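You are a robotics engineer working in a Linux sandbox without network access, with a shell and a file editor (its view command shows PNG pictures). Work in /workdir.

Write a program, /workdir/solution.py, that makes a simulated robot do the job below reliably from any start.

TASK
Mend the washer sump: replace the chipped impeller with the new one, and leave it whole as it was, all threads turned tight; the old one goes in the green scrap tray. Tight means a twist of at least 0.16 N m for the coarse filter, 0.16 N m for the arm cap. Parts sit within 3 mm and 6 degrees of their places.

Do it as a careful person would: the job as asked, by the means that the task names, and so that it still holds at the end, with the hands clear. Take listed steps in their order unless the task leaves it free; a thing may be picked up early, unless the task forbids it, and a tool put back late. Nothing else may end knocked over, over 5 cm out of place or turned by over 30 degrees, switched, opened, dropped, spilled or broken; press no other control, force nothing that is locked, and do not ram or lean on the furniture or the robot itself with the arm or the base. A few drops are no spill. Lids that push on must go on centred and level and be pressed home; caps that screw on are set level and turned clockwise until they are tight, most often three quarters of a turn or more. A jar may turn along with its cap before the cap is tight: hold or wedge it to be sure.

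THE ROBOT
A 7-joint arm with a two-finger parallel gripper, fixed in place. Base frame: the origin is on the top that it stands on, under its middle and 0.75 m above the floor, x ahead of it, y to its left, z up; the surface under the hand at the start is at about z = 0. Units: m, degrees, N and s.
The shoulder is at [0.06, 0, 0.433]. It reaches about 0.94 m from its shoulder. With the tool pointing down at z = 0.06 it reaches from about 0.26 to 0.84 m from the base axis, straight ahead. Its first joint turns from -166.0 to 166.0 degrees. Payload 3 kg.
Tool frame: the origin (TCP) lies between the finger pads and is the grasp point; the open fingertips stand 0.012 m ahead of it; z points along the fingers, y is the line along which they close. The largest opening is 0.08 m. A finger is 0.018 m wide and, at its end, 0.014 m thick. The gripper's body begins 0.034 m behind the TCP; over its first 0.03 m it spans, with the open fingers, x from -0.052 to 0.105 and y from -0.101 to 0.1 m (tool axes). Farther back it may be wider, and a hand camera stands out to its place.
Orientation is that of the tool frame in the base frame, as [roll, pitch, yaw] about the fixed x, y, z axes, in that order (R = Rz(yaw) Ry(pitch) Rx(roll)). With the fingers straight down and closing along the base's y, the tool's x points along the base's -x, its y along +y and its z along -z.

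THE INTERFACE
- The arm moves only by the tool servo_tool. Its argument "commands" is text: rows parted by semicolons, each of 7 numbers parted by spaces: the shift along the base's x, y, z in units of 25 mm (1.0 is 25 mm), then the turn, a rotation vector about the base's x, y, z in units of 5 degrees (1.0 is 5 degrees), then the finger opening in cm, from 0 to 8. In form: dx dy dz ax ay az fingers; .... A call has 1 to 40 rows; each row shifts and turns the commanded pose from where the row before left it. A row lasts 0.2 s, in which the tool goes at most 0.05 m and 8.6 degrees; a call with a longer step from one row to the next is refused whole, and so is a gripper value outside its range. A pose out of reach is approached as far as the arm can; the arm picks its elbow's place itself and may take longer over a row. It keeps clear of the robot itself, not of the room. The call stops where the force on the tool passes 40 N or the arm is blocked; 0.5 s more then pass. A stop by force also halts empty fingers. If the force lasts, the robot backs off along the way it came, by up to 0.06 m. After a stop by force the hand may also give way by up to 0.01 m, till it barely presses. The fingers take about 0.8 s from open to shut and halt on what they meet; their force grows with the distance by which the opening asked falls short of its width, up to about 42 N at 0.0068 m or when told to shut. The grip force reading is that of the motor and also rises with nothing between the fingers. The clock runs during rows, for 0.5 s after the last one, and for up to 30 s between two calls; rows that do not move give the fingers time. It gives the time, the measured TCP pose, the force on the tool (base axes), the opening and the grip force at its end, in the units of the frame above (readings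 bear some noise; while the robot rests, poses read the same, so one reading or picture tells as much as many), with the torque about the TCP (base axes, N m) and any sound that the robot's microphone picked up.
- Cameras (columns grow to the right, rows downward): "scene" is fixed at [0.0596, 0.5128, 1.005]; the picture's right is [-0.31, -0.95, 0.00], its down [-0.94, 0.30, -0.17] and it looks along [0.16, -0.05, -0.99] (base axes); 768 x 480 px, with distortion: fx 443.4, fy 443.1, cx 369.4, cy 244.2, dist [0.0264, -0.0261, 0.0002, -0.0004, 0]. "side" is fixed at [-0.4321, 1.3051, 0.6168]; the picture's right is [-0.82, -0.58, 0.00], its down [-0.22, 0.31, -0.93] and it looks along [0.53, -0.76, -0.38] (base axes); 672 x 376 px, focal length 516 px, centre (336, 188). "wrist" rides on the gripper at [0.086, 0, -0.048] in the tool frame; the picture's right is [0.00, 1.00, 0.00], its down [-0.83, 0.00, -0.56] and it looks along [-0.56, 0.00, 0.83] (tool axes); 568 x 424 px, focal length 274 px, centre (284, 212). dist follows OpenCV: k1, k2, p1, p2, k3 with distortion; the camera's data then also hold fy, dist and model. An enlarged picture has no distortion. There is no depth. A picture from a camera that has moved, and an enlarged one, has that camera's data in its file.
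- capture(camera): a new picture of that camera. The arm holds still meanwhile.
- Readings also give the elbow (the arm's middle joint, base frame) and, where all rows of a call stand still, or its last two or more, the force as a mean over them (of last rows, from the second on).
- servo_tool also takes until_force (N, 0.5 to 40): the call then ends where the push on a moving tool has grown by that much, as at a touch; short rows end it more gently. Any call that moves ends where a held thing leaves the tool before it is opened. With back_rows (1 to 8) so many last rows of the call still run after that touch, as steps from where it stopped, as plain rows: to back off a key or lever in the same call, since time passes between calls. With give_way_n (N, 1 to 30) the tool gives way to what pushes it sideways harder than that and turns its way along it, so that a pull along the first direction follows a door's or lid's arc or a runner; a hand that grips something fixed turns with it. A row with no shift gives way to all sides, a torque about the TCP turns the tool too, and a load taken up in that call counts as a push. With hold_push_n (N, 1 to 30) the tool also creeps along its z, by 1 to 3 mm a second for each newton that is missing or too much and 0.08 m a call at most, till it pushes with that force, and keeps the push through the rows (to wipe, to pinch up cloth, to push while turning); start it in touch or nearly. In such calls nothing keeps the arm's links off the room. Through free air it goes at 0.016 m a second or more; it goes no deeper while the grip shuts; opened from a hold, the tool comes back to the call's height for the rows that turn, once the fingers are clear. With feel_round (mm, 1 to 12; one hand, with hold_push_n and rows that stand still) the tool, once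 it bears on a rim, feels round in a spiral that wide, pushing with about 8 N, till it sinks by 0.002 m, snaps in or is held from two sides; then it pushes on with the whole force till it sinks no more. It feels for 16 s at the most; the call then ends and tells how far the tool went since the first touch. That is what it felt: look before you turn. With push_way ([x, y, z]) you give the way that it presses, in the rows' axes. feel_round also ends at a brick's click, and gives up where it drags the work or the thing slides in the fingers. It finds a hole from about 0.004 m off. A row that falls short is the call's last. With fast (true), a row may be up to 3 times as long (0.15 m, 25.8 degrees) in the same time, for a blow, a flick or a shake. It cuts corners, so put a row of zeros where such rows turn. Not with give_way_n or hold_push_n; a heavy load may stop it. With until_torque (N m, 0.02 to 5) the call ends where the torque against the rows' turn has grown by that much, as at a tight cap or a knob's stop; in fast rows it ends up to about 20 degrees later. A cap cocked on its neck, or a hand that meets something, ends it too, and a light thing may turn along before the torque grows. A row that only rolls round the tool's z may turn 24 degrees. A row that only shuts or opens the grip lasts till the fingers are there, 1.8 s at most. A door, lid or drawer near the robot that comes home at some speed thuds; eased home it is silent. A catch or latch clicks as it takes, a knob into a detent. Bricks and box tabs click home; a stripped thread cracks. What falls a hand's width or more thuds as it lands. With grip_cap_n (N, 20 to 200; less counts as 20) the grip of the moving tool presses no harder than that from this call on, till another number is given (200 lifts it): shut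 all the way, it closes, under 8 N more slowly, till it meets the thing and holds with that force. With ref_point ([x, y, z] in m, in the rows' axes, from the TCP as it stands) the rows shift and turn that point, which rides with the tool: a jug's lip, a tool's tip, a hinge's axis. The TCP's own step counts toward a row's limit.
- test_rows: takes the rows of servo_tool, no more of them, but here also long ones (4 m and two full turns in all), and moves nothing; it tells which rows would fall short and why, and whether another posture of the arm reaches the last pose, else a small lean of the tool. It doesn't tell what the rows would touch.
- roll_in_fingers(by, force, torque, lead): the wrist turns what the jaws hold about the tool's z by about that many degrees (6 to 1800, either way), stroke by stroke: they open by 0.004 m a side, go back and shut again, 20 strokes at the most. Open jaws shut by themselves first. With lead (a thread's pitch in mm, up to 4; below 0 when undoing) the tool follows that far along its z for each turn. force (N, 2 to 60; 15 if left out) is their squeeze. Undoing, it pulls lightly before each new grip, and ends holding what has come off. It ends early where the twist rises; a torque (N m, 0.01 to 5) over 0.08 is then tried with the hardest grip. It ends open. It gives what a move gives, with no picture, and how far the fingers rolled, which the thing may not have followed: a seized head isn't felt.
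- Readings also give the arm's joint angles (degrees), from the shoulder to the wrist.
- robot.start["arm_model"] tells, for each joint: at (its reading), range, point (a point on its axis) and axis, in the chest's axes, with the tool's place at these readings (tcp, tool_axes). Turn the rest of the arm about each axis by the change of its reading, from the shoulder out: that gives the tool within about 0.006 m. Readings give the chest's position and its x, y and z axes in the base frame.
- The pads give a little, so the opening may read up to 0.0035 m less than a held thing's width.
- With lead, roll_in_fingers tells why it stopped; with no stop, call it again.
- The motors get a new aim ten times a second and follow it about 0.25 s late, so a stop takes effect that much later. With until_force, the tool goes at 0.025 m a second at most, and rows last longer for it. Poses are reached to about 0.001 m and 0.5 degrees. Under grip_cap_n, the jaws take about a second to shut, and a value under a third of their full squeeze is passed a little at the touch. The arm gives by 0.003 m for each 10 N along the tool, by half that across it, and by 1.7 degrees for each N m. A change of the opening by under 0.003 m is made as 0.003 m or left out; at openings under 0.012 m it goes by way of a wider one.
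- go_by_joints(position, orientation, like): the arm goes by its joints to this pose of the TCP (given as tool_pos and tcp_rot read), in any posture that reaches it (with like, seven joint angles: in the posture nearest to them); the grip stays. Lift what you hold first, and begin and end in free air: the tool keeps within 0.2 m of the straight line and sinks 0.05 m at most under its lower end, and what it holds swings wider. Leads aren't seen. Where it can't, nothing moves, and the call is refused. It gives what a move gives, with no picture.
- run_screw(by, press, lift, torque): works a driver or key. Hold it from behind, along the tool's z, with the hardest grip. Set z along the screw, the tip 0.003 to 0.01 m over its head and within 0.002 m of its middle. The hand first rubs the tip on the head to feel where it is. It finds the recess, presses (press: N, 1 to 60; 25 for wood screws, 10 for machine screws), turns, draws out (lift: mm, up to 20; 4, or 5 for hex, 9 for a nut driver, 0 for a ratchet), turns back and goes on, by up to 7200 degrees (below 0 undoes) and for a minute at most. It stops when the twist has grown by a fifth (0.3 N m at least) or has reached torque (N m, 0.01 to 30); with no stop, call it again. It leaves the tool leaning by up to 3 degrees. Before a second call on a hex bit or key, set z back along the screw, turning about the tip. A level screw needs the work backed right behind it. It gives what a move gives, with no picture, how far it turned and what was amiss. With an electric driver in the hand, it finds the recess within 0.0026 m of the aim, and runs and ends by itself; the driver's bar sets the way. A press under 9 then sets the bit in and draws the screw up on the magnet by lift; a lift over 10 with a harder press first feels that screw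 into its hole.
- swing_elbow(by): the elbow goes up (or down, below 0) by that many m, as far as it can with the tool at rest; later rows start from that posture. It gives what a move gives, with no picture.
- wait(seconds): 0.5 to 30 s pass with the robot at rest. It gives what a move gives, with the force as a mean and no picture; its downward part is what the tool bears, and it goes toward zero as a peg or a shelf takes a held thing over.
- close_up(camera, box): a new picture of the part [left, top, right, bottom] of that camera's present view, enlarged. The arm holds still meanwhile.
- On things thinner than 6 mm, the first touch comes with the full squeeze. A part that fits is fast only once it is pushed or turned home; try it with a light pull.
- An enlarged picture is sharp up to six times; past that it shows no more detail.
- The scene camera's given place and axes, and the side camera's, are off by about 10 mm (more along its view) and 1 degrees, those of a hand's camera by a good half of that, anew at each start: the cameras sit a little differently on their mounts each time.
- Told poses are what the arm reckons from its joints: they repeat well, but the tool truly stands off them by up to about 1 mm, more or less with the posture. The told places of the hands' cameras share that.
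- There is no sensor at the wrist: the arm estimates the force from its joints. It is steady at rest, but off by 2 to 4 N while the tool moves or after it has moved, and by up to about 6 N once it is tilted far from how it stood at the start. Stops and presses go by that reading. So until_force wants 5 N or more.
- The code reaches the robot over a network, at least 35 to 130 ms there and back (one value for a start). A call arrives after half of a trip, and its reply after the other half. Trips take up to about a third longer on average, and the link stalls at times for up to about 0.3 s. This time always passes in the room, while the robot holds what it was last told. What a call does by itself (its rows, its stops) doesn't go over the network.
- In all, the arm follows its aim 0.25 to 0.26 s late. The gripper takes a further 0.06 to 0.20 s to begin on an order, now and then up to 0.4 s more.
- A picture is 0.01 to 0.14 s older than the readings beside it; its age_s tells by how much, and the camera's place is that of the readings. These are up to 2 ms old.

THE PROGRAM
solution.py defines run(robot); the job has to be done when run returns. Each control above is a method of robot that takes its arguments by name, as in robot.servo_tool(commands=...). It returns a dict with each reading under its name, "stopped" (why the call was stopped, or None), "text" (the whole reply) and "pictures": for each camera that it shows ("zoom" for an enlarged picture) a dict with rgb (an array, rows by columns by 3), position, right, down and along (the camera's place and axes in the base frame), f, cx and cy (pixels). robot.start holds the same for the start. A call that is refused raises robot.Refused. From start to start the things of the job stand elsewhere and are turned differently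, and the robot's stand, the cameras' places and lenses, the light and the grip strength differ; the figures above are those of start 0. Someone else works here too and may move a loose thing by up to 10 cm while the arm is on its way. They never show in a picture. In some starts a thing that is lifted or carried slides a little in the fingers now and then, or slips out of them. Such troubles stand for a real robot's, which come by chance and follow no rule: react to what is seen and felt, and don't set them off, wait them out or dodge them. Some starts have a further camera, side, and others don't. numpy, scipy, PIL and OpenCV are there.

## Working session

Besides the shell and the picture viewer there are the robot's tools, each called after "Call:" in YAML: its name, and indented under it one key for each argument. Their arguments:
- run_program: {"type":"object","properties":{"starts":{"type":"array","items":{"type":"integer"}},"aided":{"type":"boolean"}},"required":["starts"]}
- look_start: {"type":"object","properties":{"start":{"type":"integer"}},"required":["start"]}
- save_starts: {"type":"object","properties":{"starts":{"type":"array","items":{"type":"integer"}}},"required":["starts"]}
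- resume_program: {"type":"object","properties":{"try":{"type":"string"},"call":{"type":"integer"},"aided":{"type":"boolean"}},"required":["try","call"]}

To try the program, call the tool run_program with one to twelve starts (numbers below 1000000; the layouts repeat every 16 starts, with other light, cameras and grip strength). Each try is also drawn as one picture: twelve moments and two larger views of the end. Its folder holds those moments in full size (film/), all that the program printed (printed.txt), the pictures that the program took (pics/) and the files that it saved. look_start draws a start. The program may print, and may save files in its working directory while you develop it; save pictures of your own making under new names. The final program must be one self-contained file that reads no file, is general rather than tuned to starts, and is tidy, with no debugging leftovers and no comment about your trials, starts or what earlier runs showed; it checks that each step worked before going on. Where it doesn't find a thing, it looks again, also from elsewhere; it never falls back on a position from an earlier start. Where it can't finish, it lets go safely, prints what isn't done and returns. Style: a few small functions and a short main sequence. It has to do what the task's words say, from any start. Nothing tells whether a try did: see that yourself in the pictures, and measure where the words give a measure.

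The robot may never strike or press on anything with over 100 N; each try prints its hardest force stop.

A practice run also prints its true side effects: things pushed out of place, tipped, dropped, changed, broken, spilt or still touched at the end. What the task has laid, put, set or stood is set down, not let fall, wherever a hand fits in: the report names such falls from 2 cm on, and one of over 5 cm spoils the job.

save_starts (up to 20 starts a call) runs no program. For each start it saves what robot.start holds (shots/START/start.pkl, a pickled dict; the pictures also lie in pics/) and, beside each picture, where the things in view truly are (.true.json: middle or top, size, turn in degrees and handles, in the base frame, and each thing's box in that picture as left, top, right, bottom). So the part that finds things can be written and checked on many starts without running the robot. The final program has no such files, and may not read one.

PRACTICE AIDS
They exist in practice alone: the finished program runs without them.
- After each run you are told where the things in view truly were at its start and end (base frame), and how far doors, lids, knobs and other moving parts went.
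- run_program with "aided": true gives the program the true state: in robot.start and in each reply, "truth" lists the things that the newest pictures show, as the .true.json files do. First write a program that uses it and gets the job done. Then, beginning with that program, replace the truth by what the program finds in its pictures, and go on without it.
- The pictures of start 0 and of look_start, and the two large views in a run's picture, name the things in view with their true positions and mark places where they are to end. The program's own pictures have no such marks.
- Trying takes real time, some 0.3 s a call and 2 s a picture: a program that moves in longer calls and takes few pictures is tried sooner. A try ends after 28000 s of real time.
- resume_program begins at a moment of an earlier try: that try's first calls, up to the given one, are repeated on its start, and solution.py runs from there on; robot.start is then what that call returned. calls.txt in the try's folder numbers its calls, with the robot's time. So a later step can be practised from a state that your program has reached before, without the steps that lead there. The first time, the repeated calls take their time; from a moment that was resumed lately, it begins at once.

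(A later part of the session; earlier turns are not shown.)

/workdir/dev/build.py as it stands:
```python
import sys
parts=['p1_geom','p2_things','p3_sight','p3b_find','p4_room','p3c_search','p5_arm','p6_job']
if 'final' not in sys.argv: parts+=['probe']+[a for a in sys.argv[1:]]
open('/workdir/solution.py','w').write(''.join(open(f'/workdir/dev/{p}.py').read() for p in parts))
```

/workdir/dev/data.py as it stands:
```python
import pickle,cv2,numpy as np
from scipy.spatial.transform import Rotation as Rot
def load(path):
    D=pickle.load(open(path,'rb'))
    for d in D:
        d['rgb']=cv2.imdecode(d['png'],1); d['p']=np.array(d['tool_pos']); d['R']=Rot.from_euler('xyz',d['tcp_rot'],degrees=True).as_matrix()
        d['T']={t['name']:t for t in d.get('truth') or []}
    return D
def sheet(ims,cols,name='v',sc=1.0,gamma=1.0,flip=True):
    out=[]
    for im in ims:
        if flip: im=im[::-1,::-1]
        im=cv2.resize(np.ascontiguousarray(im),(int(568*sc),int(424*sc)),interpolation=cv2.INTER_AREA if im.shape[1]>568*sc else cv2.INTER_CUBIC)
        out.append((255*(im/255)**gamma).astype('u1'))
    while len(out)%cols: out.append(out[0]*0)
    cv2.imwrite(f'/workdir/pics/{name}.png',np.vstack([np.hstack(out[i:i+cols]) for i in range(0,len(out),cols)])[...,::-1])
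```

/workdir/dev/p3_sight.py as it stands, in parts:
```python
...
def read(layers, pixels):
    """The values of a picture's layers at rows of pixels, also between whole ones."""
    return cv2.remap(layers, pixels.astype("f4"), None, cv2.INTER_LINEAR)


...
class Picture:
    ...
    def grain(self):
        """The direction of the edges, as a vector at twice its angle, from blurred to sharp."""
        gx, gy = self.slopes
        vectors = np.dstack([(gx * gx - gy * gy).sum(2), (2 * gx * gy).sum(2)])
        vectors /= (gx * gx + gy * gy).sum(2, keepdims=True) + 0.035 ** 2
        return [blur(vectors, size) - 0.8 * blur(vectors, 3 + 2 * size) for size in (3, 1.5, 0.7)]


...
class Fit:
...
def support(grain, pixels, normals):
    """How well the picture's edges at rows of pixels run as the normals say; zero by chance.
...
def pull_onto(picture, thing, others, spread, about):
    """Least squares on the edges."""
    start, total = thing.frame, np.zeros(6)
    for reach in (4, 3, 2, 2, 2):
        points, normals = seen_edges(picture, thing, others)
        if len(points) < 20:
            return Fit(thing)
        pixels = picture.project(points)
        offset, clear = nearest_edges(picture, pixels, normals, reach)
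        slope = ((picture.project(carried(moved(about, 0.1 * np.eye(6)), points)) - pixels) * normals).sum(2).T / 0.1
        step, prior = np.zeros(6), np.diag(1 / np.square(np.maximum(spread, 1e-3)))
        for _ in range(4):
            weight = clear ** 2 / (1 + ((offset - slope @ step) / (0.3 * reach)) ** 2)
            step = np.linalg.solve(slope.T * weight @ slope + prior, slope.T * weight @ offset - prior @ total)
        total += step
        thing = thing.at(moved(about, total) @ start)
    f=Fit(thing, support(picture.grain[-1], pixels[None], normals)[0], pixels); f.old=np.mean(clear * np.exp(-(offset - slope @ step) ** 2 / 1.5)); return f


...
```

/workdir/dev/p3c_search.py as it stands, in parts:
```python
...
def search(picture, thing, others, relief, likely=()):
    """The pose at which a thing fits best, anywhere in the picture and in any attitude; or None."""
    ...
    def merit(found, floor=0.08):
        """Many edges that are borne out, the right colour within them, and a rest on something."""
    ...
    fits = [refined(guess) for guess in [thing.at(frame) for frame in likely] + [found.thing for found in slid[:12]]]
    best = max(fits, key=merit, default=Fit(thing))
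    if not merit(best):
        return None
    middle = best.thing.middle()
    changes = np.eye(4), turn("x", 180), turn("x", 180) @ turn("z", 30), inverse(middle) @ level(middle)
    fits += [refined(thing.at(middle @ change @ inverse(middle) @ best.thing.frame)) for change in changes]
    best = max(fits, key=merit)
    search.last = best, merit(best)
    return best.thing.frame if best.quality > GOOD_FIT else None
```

```bash
cd /workdir/dev; cat p6_job.py
```

```text
# ---------------------------------------------------------------- knowing where things are

CALIBRATION_VIEWS = [shift(0, v, z) @ downward(yaw, lean) for v, z, yaw, lean in (
    (-0.02, 0.26, -90, 0), (-0.02, 0.2, -130, 0), (-0.02, 0.2, -45, 0), (-0.08, 0.2, -90, 20))]


class Bench:
    """The arm and all that is known of the things round it."""

    def __init__(self, robot):
        self.arm, self.parts = Arm(robot), kit()
        self.board, self.leaflet, self.sump, self.tray = (thing.at(None) for thing in (BOARD, LEAFLET, SUMP, TRAY))
        self.cap, self.sieve = self.parts[0], self.parts[5]
        self.seated = self.parts[:-1]
        self.site = None                # the sump's pose at the start

    def things(self, *but):
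        return [thing for thing in (STAND, self.board, self.leaflet, self.sump, self.tray, *self.parts)
                if thing.frame is not None and thing not in but]

    def others(self, *but):
        return [thing for thing in self.things(*but) if not thing.loose] + [self.arm.hand()]

    def relief(self, *but):
        return Relief(self.things(*but), self.site[2, 3])

    def seat(self, part):
        return self.sump.frame @ shift(*np.multiply(part.seat, MM))

    def height_on_seat(self, part):
        """By how many mm a part stands above its seat; infinite if it isn't upright over it."""
        offset = inverse(self.seat(part)) @ part.frame
        yaw = heading(offset[:, 0])
        turned = abs(yaw - nearest_like(part, yaw)) if part.symmetry in (1, 2) else 0
        return offset[2, 3] / MM if np.hypot(*offset[:2, 3]) < 2.5 * MM and max(tilt(offset), turned) < 4 else np.inf

    def look_from(self, tool):
        self.arm.travel(tool, self.relief(), 80)
        if tool[2, 3] > 0.19:
            self.arm.straighten()
        return self.arm.look()

    def view(self, place, height, swing=-90):
        """A tool pose from which the hand camera sees a place well."""
        views = [shift(*place + height * UP) @ downward(heading(self.site[:, 0]) + swing + more)
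                 @ shift(x=max(0.0, 0.62 * height - 0.056)) for more in (0, 30, -30, 60, -60, 90, -90, 180)]
        return next(filter(self.arm.reaches, views), views[0])

    def set_site(self, frame, height):
        self.site = self.board.frame = self.leaflet.frame = self.sump.frame = shift(z=height - frame[2, 3]) @ level(frame)
        for part in self.seated:
            part.frame = self.seat(part)

    def glimpses(self):
        """Pictures that may show the sump, from the hand and in parts of the scene, with the arm swung about."""
        arm, start = self.arm, self.arm.tool
        for swing in (0, 35, -35, 70, -70):
            arm.go(above(arm.tool, (start - arm.tool)[2, 3] / MM))
            arm.go(shift(*arm.shoulder) @ turn("z", swing) @ shift(*-arm.shoulder) @ start)
            yield arm.look()
            for corner in product((0.25, 0, 0.5), repeat=2):
                yield arm.close_up("scene", corner, 0.5)

    def calibrate(self, glimpse):
        """Find the hand camera's true pose, and the sump's, from several pictures of the sieve."""
        self.set_site(glimpse.frame, 0)
        self.arm.travel(self.view(carried(glimpse.frame, glimpse.places).mean(0), 0.26), self.relief())
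        views = [sieve_view(self.arm.close_up("wrist", (0.2, 0.15), 0.6))]
        for tool in CALIBRATION_VIEWS:
            if views[-1]:
                self.set_site(views[-1].frame, 0)
                views.append(sieve_view(self.look_from(self.site @ tool)))
        if not all(views):
            return False
        correction, sieve, misfit = calibrate(views[1:])
        if misfit < 0.6:
            self.arm.correction = correction
            self.set_site(sieve, sieve[2, 3] - self.sieve.seat[2] * MM)
        return misfit < 0.6

    def find_sump(self):
        return any(map(self.calibrate, filter(None, map(sieve_view, self.glimpses()))))

    def sump_seen(self, picture):
        """The sump's pose by the dots of the sieve while that is on it, else by its own edges; or None."""
        if self.sieve in self.seated:
            view = sieve_view(picture)
            return view and level(view.frame)
        return self.measure(picture, self.sump, (8, 8, 0, 0, 0, 3))

    def survey(self):
        """Look at the sump from above and bring its pose, and that of the parts on it, up to date."""
        for height, swing in ((0.2, -90), (0.3, -60), (0.2, -90), (0.26, -120)):
            picture = self.look_from(self.sump.frame @ shift(0, -0.02, height) @ downward(swing))
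            frame = self.sump_seen(picture)
            if frame is not None:
                frame[2, 3] = self.site[2, 3]
                change, far = frame @ inverse(self.sump.frame), apart(frame, self.sump.frame) > 0.02
                for thing in (self.sump, *self.seated):
                    thing.frame = change @ thing.frame
                if not far:
                    return picture
        raise Trouble("the sump was not seen")

    def measure(self, picture, thing, spread, about=None):
        """A thing's pose near its supposed one, or None if the picture doesn't show it there."""
        if thing.name == self.sieve.name:
            view = sieve_view(picture)
            return view and view.frame
        others = [other for other in self.others() if other.name != thing.name]
        found = fit(picture, thing, others, spread, about)
        return found.thing.frame if found.quality > GOOD_FIT else None

    def confirm(self, picture, thing):
        """A thing's pose if the picture shows it about where it is supposed to be, else None."""
        leaning, spin = 5 * (tilt(thing.frame) > 6), 5 * (thing.symmetry > 0)
        guess = thing if leaning else thing.at(level(thing.frame))
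        frame = self.measure(picture, guess, (7, 7, 2 + leaning, leaning, leaning, spin))
        return frame if frame is not None and apart(thing.at(frame).middle(), thing.middle()) < 9 * MM else None

    def seek(self, picture, thing):
        """A thing's pose anywhere in a picture, or None."""
        if thing is self.sieve:
            return self.measure(picture, thing, None)
        likely = [self.seat(thing)] if thing in self.parts else []
        return search(picture, thing, self.others(thing), self.relief(thing, self.leaflet), likely)

    def vantages(self, thing):
        """Pictures of the place where a thing was last, then of the whole bench."""
        places = [(-0.17, -0.09), (-0.2, -0.3), (0.05, -0.2), (-0.3, 0.05), (0.25, 0), (0, 0.03), (-0.42, -0.25)]
        views = [self.view(carried(self.site, np.array([u, v, 0]))[0], 0.26) for u, v in places]
        if thing.frame is not None:
            views = [self.view(thing.frame[:3, 3] * (1, 1, 0), 0.24, swing) for swing in (-90, 30)] + views
        for view in filter(self.arm.reaches, views):
            yield self.look_from(view)
        yield self.arm.look("scene")

    def locate(self, thing):
        """Find a thing, from further off and elsewhere if need be, and measure it from close by."""
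        height, swing = thing.seen_from
        guesses = (self.seek(picture, thing) for picture in self.vantages(thing))
        for guess in chain([] if thing.loose else [thing.frame], guesses):
            for more in (0, 30, -30):
                if guess is not None:
                    thing.frame, thing.loose = guess, True
                    picture = self.look_from(self.view(thing.middle()[:3, 3], height, swing + more))
                    found = self.confirm(picture, thing)
                    if found is not None:
                        thing.frame, thing.loose = found, False
                        return True
                    guess = self.seek(picture, thing)
        raise Trouble(f"the {thing.name} was not found")

    def look_at_load(self):
        """Measure how the part lies in the fingers."""
        arm, part = self.arm, self.arm.load
        frame = self.measure(arm.look(), part, (7, 1.5, 7, 0, 0, 3 * (part.symmetry > 0)), arm.tool)
        if frame is not None and apart(frame, part.frame) < 0.02:
            part.frame, arm.in_hand = frame, inverse(arm.tool) @ frame
            return True


# ---------------------------------------------------------------- taking and setting down

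SPARE = 18      # mm by which the open fingers are wider than what they take
MAX_LEAN = 45
SEATED = 3      # mm by which a part may seem to stand off its seat


def choose_hold(bench, part):
    """The best hold on a loose part that the arm reaches and for which there is room."""
    arm, relief = bench.arm, bench.relief(part)
    choices = []
    for cost, grip, width in holds(part):
        tool = part.frame @ grip
        leaning = 180 - tilt(tool)
        if leaning <= MAX_LEAN and abs(tool[2, 1]) < 0.6 and arm.reaches(tool):
            skin = carried(tool, hand_skin(min(width + SPARE, 80)))
            if relief.lack(skin, 2) < 0:
                yaw = abs(wrap(heading(tool[:, 1]) + 90 - heading(bench.site[:, 0]) - part.swing))
                choices.append((cost + 0.1 * leaning + 0.03 * yaw + 8 * (relief.lack(skin, 12) > 0), grip, width))
    for _, grip, width in sorted(choices, key=lambda choice: choice[0]):
        if hand(width + 4, part.frame @ grip).distance(part.skin()).min() > 0:
            return grip, width
    raise Trouble(f"there is no room to take the {part.name}")


def take(bench, part):
    """Close the fingers on a part that has just been seen, and undo its thread if it is on one."""
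    arm, height = bench.arm, bench.height_on_seat(part)
    if height < part.thread + SEATED:
        yaw = heading((inverse(bench.sump.frame) @ part.frame)[:, 0]) if part.symmetry else 0
        part.frame = above(bench.seat(part), height * (height > SEATED)) @ turn("z", yaw)
        grip, width = turn("z", -nearest_like(part, yaw)) @ part.grip(), part.width
    else:
        grip, width = choose_hold(bench, part)
    opening = min(width + SPARE, 80)
    arm.travel(part.frame @ grip, bench.relief(), opening)
    if arm.lower(part.frame @ grip, 12) > 3:
        raise Trouble(f"the fingers met something on the way to the {part.name}")
    if part in bench.seated:
        bench.seated.remove(part)
    arm.fingers(0)
    if abs(arm.width - width) > 5:
        arm.fingers(opening)
        raise Trouble(f"the fingers did not close on the {part.name}")
    if part.thread and height < part.thread + SEATED:
        arm.screw(-360 * part.thread / part.pitch - 720, part.pitch)
        if "come off" not in arm.stop:
            arm.fingers(opening)
            raise Trouble(f"the {part.name} did not come off its thread")
    arm.load, arm.in_hand = part, inverse(grip)
    arm.go(above(arm.tool, 10), step=6, until_force=20)
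    if arm.stop:
        arm.release()
        raise Trouble(f"the {part.name} is stuck")


def nearest_like(part, yaw):
    """The nearest turn about its axis after which a part looks as before."""
    return round(yaw * part.symmetry / 360) * 360 / part.symmetry if part.symmetry else yaw


def standing(bench, part, places, room):
    """Tool poses that set the held part on level ground at these places, as upright as it can be,
    with so many mm free round it and with room for the hand."""
    arm, relief = bench.arm, bench.relief(part)
    fingers, body = hand_skin(min(arm.width + SPARE, 80)), part.at(arm.in_hand).skin()

    def badness(lean):
        gap = np.subtract(*(carried(downward(0, lean), points)[:, 2].min() for points in (body, fingers)))
        return tilt(downward(0, lean) @ arm.in_hand) + 3 * max(gap / MM, 0)

    lean = min(range(-MAX_LEAN, MAX_LEAN + 1), key=badness)
    for place, more in product(places, (0, 30, -30, 60, -60, 90, -90, 135, 180)):
        tool = downward(heading(bench.site[:, 0]) + part.swing + more, lean)
        tool = shift(*place - part.at(tool @ arm.in_hand).middle()[:3, 3]) @ tool
        points, hand_points = carried(tool, body), carried(tool, fingers)
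        ground = relief.under(0.8 * points + 0.2 * place).min()
        if arm.reaches(above(tool, 130)) and arm.reaches(tool) and relief.under(points, room).max() < ground + MM:
            rise = ground - min(points[:, 2].min(), hand_points[:, 2].min())
            if relief.lack(hand_points, 6) < rise + 0.1 * MM:
                yield shift(z=rise) @ tool


def set_down(bench, part, tool):
    arm = bench.arm
    arm.travel(tool, bench.relief(part))
    before = arm.in_hand
    bench.look_at_load()
    tool = shift(z=(tool @ before)[2, 3] - (tool @ arm.in_hand)[2, 3]) @ tool
    if arm.lower(tool, 7, beyond=10) > 6 or not arm.stop:
        return False
    part.loose = tilt(part.frame) > 5
    part.frame = part.frame if part.loose else level(part.frame)
    arm.release()
    return True


def park(bench, part):
    """Set the held part down at its resting place, or at the nearest free one."""
    grid = np.array(list(product(range(-380, 331, 10), range(-380, 101, 10))))
    grid = grid[np.argsort(np.linalg.norm(grid - part.rest, axis=1))]
    places = carried(bench.site, np.c_[grid, 0 * grid[:, 0]] * MM)
    for _ in range(3):
        tools = chain(standing(bench, part, places[:150], 30), standing(bench, part, places, 16))
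        tool = next(tools, None)
        if tool is None:
            break
        if set_down(bench, part, tool):
            return
        places = places[np.linalg.norm((places - part.middle()[:3, 3])[:, :2], axis=1) > 0.09]
    raise Trouble(f"there is no place for the {part.name}")


def let_go(bench):
    """Set down whatever is held, and rise."""
    arm = bench.arm
    with suppress(Trouble):
        if arm.load:
            park(bench, arm.load)
    with suppress(Trouble):
        if arm.load:
            arm.lower(shift(z=-arm.tool[2, 3]) @ arm.tool, 7)
            arm.load.loose = True
            arm.release()
    with suppress(Trouble):
        arm.go(above(arm.tool, max(0.22 - arm.tool[2, 3], 0) / MM))
    with suppress(Trouble, arm.robot.Refused):
        arm.straighten()


# ---------------------------------------------------------------- fitting

OFFSETS = [(0, 0), (0, 0)] + [(reach * np.cos(angle), reach * np.sin(angle))
                              for reach in (1.2, 2.2) for angle in np.arange(5) * 0.8 * np.pi + reach]


def insert(bench, part):
    """Lower the held part onto its seat, or onto the start of its thread, and open the fingers."""
    arm, seat = bench.arm, bench.seat(part)
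    yaw = heading((inverse(seat) @ seat @ part.grip())[:, 1]) - heading(inverse(arm.in_hand)[:, 1])
    seat = seat @ turn("z", nearest_like(part, wrap(yaw)))
    arm.travel(above(seat, part.entry) @ inverse(arm.in_hand), bench.relief(part))
    for attempt, offset in enumerate(OFFSETS):
        if attempt in (0, 1, 7) and not bench.look_at_load():
            raise Trouble(f"the {part.name} was not seen in the fingers")
        tool = shift(*np.multiply(offset, MM)) @ seat @ inverse(arm.in_hand)
        arm.go(above(tool, part.entry + 4), step=20)
        arm.lower(above(tool, max(part.entry - 6, part.thread + 2)), 12)
        if not arm.stop:
            arm.lower(above(tool, part.thread), 12, beyond=6)
        if (arm.tool[2, 3] - tool[2, 3]) / MM < part.thread + 1.7 + 0.1 * attempt:
            arm.release()
            return
        arm.go(above(arm.tool, part.entry + 6 - (arm.tool[2, 3] - tool[2, 3]) / MM), step=20)
    raise Trouble(f"the {part.name} did not go in")


def tighten(bench, part):
    """Screw down a part that stands on its thread until the twist rises, then give it a firm last turn."""
    arm, opening = bench.arm, min(part.width + SPARE, 80)
    height = np.clip((part.frame[2, 3] - bench.seat(part)[2, 3]) / MM, 0, part.thread)
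    tool = above(bench.seat(part), height + 0.5) @ part.grip()
    if apart(arm.tool, tool) > 0.01:
        arm.travel(tool, bench.relief(), opening)
        arm.lower(tool, 12)
    arm.go(tool)
    rolled = arm.screw(360 * height / part.pitch + 330, part.pitch, torque=0.25)
    risen = "rose to the torque" in arm.stop
    arm.fingers(opening)
    if not risen or height - rolled * part.pitch / 360 > 2:
        raise Trouble(f"the {part.name} did not screw down")
    if arm.joints[6] > 60:
        arm.go(arm.tool @ turn("z", -50))
    arm.fingers(0)
    arm.go(arm.tool @ turn("z", 30), until_torque=0.6)
    arm.fingers(opening)
    part.frame = bench.seat(part)


def is_seated(bench, part):
    """Whether a part is seen on its seat, from above the sump or else from close by."""
    frame = bench.measure(bench.survey(), part, (3, 3, 4, 0, 0, {2: 12, 6: 30}.get(part.symmetry, 0)))
    if frame is None or not abs(bench.height_on_seat(part.at(frame))) < SEATED:
        bench.locate(part)
    else:
        part.frame = frame
    return abs(bench.height_on_seat(part)) < SEATED


# ---------------------------------------------------------------- the steps of the job

def find(bench, part):
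    if part in bench.seated:
        is_seated(bench, part)
    else:
        bench.locate(part)


def take_off(bench, part):
    find(bench, part)
    take(bench, part)
    park(bench, part)
    return True


def scrap(bench, part):
    """Whether a part is seen in the tray. If it isn't, it is taken there."""
    bench.locate(bench.tray)
    find(bench, part)
    if bench.tray.solids[-1].distance(carried(inverse(bench.tray.frame), part.middle()[:3, 3]) * (1, 1, 0) + 0.01 * UP) < 0:
        return True
    take(bench, part)
    tool = next(standing(bench, part, [bench.tray.frame[:3, 3]], 4), None)
    if tool is None or not set_down(bench, part, tool):
        raise Trouble(f"the {part.name} could not be set in the tray")


def put_on(bench, part):
    bench.locate(part)
    if bench.height_on_seat(part) > part.thread + SEATED:
        upright = tilt(part.frame) < 6
        take(bench, part)
        if not upright or tilt(bench.arm.in_hand @ part.grip()) > 12:
            park(bench, part)
            return False
        insert(bench, part)
    if part.thread:
        tighten(bench, part)
    if is_seated(bench, part):
        bench.seated.append(part)
        return True


def take_stock(bench):
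    """Look again for everything that lies about."""
    for thing in bench.things(STAND, bench.board, bench.leaflet, bench.sump, *bench.seated):
        with suppress(Trouble):
            bench.locate(thing)


def persist(bench, step, *things):
    """Try a step until it reports success, letting go safely after each mishap."""
    for attempt in range(10):
        try:
            if attempt in (3, 6):
                take_stock(bench)
            if step(bench, *things):
                return True
        except (Trouble, bench.arm.robot.Refused) as trouble:
            print("Trying again:", trouble)
            let_go(bench)
    return False


def run(robot):
    bench = Bench(robot)
    *covering, old, new = bench.parts
    steps = [("find the sump", Bench.find_sump)]
    steps += [(f"find the {thing.name}", Bench.locate, thing) for thing in (bench.tray, new)]
    steps += [(f"take off the {part.name}", take_off, part) for part in covering]
    steps += [(f"put the {old.name} in the tray", scrap, old)]
    steps += [(f"fit the {part.name}", put_on, part) for part in (new, *reversed(covering))]
    steps += [(f"see that the {old.name} is still in the tray", scrap, old)]
    while steps and persist(bench, *steps[0][1:]):
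        steps.pop(0)
    let_go(bench)
    print("Not done: " + "; ".join(step[0] for step in steps) if steps else "The sump is mended.")
```

```bash
cd /workdir/dev; cat probe.py drop.py; cat lib.py
```

```text
# ================================================================ development probe
import pickle, time, traceback, builtins
_LOG = open('log.txt', 'w'); _DATA = open('data.pkl', 'wb'); _S = {'t': 0, 'n': 0, 'bench': None, 'depth': 0, 'truth': {}, 'pic': -1, 'held': set()}
def log(*a): builtins.print('%6.1f c%-3d' % (_S['t'], _S['n']), '  ' * _S['depth'], *a, file=_LOG, flush=True)
def print(*a): log('PRINT', *a); builtins.print('%.0f' % _S['t'], *a)
def _six(T):
    if T is None or not np.ndim(T): return str(T)
    b = _S['bench']; T = inverse(b.site) @ T if b and b.site is not None else T
    return '(%.1f %.1f %.1f y%.1f t%.1f)' % (*T[:3, 3] / MM, heading(T[:, 1]) - 90, tilt(T))
def _fmt(x):
    if isinstance(x, Fit): return 'q%.2f n%d ' % (x.quality, 0 if x.pixels is None else len(x.pixels)) + _six(x.thing.frame)
    if isinstance(x, SieveView): return 'n%d ' % len(x.pixels) + _six(x.frame)
    if isinstance(x, Thing): return x.name + _six(x.frame)
    if isinstance(x, np.ndarray) and x.shape == (4, 4): return _six(x)
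    if isinstance(x, (float, np.floating)): return '%.2f' % x
    if isinstance(x, (tuple, list)): return '[' + ' '.join(map(_fmt, x[:6])) + ']'
    if isinstance(x, (Bench, Arm, Relief, Picture)): return ''
    return str(x)[:60].replace('\n', '')
def _trace(owner, name, before=True, args=True):
    f = owner[name] if isinstance(owner, dict) else getattr(owner, name)
    def g(*a, **k):
        what = name + ' ' + (' '.join(filter(None, map(_fmt, a))) if args is True else ' '.join(_fmt(a[i]) for i in args)); t = time.process_time()
        if before: log('>', what); _S['depth'] += 1
        try: r = f(*a, **k)
        finally: _S['depth'] -= before
        t = time.process_time() - t
        log('<' if before else '=', name if before else what, '->', _fmt(r), '[%.1fs]' % t if t > 1 else '', _S['bench'].arm.stop[:50] if name in ('lower', 'screw') else '')
        return r
    owner.__setitem__(name, g) if isinstance(owner, dict) else setattr(owner, name, g)
for _n in ('take_off', 'scrap', 'put_on', 'insert', 'tighten', 'park', 'let_go', 'is_seated', 'take'): _trace(globals(), _n)
for _n in ('choose_hold', 'set_down'): _trace(globals(), _n, False)
_search0 = search
for _n in ('fit', 'search'): _trace(globals(), _n, False, (1,))
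_trace(globals(), 'sieve_view', False, ()); _trace(globals(), 'calibrate', False, ())
_trace(Bench, 'locate'); _trace(Arm, 'lower', False); _trace(Arm, 'screw', False)
_search = search
def search(picture, thing, *a, **k):
    global fit
    keep, fit = fit, _fit
    try: search.last = None; r = _search(picture, thing, *a, **k); log('   best', _fmt(search.last)); return r
    finally: fit = keep
_fit = [c.cell_contents for c in fit.__closure__ if callable(c.cell_contents)][0]
_lal = Bench.look_at_load
def _look_at_load(self):
    before = self.arm.in_hand; r = _lal(self); d = self.arm.in_hand @ inverse(before)
    log('in hand', r, np.round((self.arm.in_hand - before)[:3, 3] / MM, 1), np.round(Rotation.from_matrix(d[:3, :3]).as_rotvec(degrees=True), 1)); return r
Bench.look_at_load = _look_at_load
_init = Bench.__init__
def _binit(self, robot): _S['bench'] = self; _init(self, robot)
Bench.__init__ = _binit
class _Robot:
    def __init__(self, robot): self.r, self.start, self.Refused = robot, robot.start, robot.Refused
    def __getattr__(self, name):
        def call(**k):
            k = _hook(self, name, k)
            r = getattr(self.r, name)(**k); _S['n'] += 1; _S['t'] = r.get('t', _S['t']); b = _S['bench']
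            if b.arm.load: _S['held'].add(b.arm.load.name)
            sound = [l for l in r['text'].splitlines() if 'sound' in l and 'none' not in l]
            if sound: log('SOUND', sound)
            if r['stopped'] and not ('until_force' in k and 'changed by as much' in r['stopped']) or name == 'go_by_joints': log('STOP', name, r['stopped'], r.get('joint angles'))
            if name == 'capture':
                _S['pic'] += 1; pic = r['pictures'][k['camera']]; e = {a: v for a, v in pic.items() if a != 'rgb'}
                e.update(png=cv2.imencode('.png', pic['rgb'])[1], cam=k['camera'], tool=b.arm.tool, width=b.arm.width, corr=b.arm.correction, site=b.site, truth=r.get('truth'), seated=[p.name for p in b.seated],
                         frames={t.name: (t.frame, t.loose) for t in (b.sump, b.tray, *b.parts)}, load=b.arm.load and b.arm.load.name, t=_S['t'])
                pickle.dump(e, _DATA); _DATA.flush(); log('PIC', _S['pic'], k['camera'], _six(b.arm.tool), b.arm.joints)
                for t in [t for t in r.get('truth') or [] if 'yaw' in t and 'leaflet' not in t['name'] and 'board' not in t['name'] and 'green' not in t['name']]:
                    c = np.array(t.get('centre', t.get('top'))); old = _S['truth'].get(t['name']); _S['truth'][t['name']] = c, t['yaw'], _S['t']
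                    if old is not None and np.linalg.norm(old[0] - c) > .008 and t['name'] not in _S['held'] and b.site is not None:
                        log('MOVED', t['name'], np.round(carried(inverse(b.site), old[0])[0] / MM), np.round(carried(inverse(b.site), c)[0] / MM), 'yaw %.0f' % wrap(old[1] - t['yaw']), 'last seen', old[2])
                    if not (b.arm.load and b.arm.load.name == t['name']): _S['held'].discard(t['name'])
                    if b.site is not None and (old is None or np.abs(old[0] - c).max() > .0015 or abs(wrap(old[1] - t['yaw'])) > 1.5):
                        log('   truth', t['name'], np.round(carried(inverse(b.site), c)[0] / MM, 1), 'yaw %.0f' % wrap(t['yaw'] - heading(b.site[:, 0])), 'tilt', t.get('tilt'))
            return r
        return call
def _hook(robot, name, k): return k
_run = run
def run(robot):
    try: _run(_Robot(robot))
    except Exception: log(traceback.format_exc()); raise
    finally: log('cpu', time.process_time())


_RNG = {}
def _hook(robot, name, k):
    b = _S['bench']
    if not _RNG:
        _RNG.update(r=np.random.default_rng(int(robot.start['pictures']['wrist']['rgb'].sum()) + DROP_SEED), seen=set())
    if name != 'servo_tool' or not b.arm.load or len(k) > 1: return k
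    rows = k['commands'].split(';'); part = b.arm.load; key = part.name, b.parts[-2].frame is not None and apart(b.parts[-2].frame, b.tray.frame) < .05
    if len(rows) < 7 or key in _RNG['seen']: return k
    _RNG['seen'].add(key)
    if _RNG['r'].random() > DROP_P.get(part.name, DROP_P['']): return k
    r = int(_RNG['r'].integers(0, len(rows) - 3)); w = min(b.arm.width / 10 + 1.0, 8)
    rows = rows[:r] + [' '.join(x.split()[:6] + ['%.2f' % w]) for x in rows[r:r + 1]] + ['0 0 0 0 0 0 %.2f' % w] * 3
    res = robot.r.servo_tool(commands=';'.join(rows[:40])); _S['n'] += 1
    log('DROPPED', part.name, 'row', r, 'tool', np.round(carried(inverse(b.site), np.array(res['tool_pos']))[0] / MM))
    return dict(commands='0 0 0.4 0 0 0 %.2f;0 0 0.4 0 0 0 %.2f;0 0 0 0 0 0 0;0 0 0 0 0 0 0' % (w, w))
DROP_SEED, DROP_P = 0, {'': .25}
_run2 = run
def run(robot):
    r = robot.test_rows(commands='0 0 -4 0 0 0 8; 0 0 0 0 12 0 8; 30 0 0 0 0 0 8'); log('TEST', {k: v for k, v in r.items() if k != 'pictures'})
    r = robot.test_rows(commands='0 0 -1 0 0 0 8; 0 0 0 0 1 0 8'); log('TEST', {k: v for k, v in r.items() if k != 'pictures'})
    _run2(robot)
import os
for _f in ('p1_geom','p2_things','p3_sight','p3b_find','p4_room','p3c_search','p5_arm','p6_job'):
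    if os.path.exists(f'/workdir/dev/{_f}.py'): exec(compile(open(f'/workdir/dev/{_f}.py').read(),f'/workdir/dev/{_f}.py','exec'))
from data import load,sheet
import time
np.set_printoptions(suppress=True,linewidth=200)
NOM=pose([0.086,0,-0.048],Rotation.from_matrix(np.c_[[0,1,0],[-0.8273,0,-0.5616],[-0.5616,0,0.8273]]).as_matrix())
def attach(D,x):
    for d in D:
        p=Picture.of(d); d['tool']=p.camera@inverse(NOM); p.camera=d['tool']@pose(NOM[:3,3]+x[:3],NOM[:3,:3]@Rotation.from_rotvec(x[3:6]).as_matrix()); d['pic']=p
def draw(pic,thing,others=(),sc=2,gamma=.7,im=None,col=(0,255,0)):
    if im is None: im=cv2.resize((255*(pic.rgb/255)**gamma).astype('u1'),None,fx=sc,fy=sc,interpolation=cv2.INTER_CUBIC)
    for x,y in pic.project(seen_edges(pic,thing,list(others))[0]): cv2.circle(im,(int(((x+.5)*sc-.5)*8),int(((y+.5)*sc-.5)*8)),11,col,-1,cv2.LINE_AA,3)
    return im
def truthpose(t): return shift(*t['centre'])@turn('z',t['yaw'])@shift(z=-t['size'][2]/2)
def six(T): return np.round(np.r_[T[:3,3]/MM,Rotation.from_matrix(T[:3,:3]).as_rotvec(degrees=True)],1)
import pickle,glob
class _R: pass
def stream(run):
    f=open(glob.glob(f'/workdir/runs/{run}*/data.pkl')[0],'rb'); D=[]
    while True:
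        try: D.append(pickle.load(f))
        except EOFError: return D
def replay(d):
    """bench and picture as they were at a logged picture"""
    r=_R(); r.start=pickle.load(open('/workdir/shots/3/start.pkl','rb')); b=Bench(r)
    d['rgb']=cv2.imdecode(d['png'],1); p=Picture.of(d)
    if d['cam']=='wrist': p.camera=p.camera@d['corr']
    b.site=b.board.frame=b.leaflet.frame=d['site']; b.arm.tool=d['tool']; b.arm.width=d['width']; b.K={t.name:t for t in (b.sump,b.tray,*b.parts)}
    for n,(f,l) in d['frames'].items(): b.K[n].frame,b.K[n].loose=f,l
    b.seated=[b.K[n] for n in d['seated']]; b.T={t['name']:t for t in d['truth'] or []}
    if d['load']: b.arm.load=b.K[d['load']]; b.arm.in_hand=inverse(d['tool'])@b.arm.load.frame
    return b,p
def crop(im,pic,thing,half=90,sc=2):
    x,y=pic.project(thing.middle()[:3,3][None])[0]*sc
    return cv2.getRectSubPix(im,(int(half*2*sc*568/424),half*2*sc),(float(x),float(y)))
```

```bash
cd /workdir/dev; python3 - <<'E'
import re
s=open('p3_sight.py').read()
s=s.replace("""    f=Fit(thing, support(picture.grain[-1], pixels[None], normals)[0], pixels); f.old=np.mean(clear * np.exp(-(offset - slope @ step) ** 2 / 1.5)); return f
""","""    return Fit(thing, support(picture.grain[-1], pixels[None], normals)[0], pixels)
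""")
open('p3_sight.py','w').write(s)
s=open('p3c_search.py').read()
s=s.replace("    search.last = best, merit(best)\n","")
open('p3c_search.py','w').write(s)
E
grep -n "search.last\|\.old" *.py | head; python3 build.py final; python3 -c "import ast;ast.parse(open('/workdir/solution.py').read())"; wc -l ../solution.py; nproc; free -g
```

```text
probe.py:42:    try: search.last = None; r = _search(picture, thing, *a, **k); log('   best', _fmt(search.last)); return r
sol_023.py:419:    f=Fit(thing, support(picture.grain[-1], pixels[None], normals)[0], pixels); f.old=np.mean(clear * np.exp(-(offset - slope @ step) ** 2 / 1.5)); return f
sol_023.py:653:    search.last = best, merit(best)
sol_023.py:1268:    try: search.last = None; r = _search(picture, thing, *a, **k); log('   best', _fmt(search.last)); return r
t5.py:4:def show(F,m,T): return 'none' if not F else 'q %.2f old %.2f m %.0f n %d %s tilt %.0f'%(F.quality,F.old,m,len(F.pixels),six(inverse(truthpose(T))@F.thing.frame)[:3] if T else '',tilt(F.thing.frame))
1235 ../solution.py
2
               total        used        free      shared  buff/cache   available
Mem:               3           0           3           0           0           3
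Swap:              0           0           0
```

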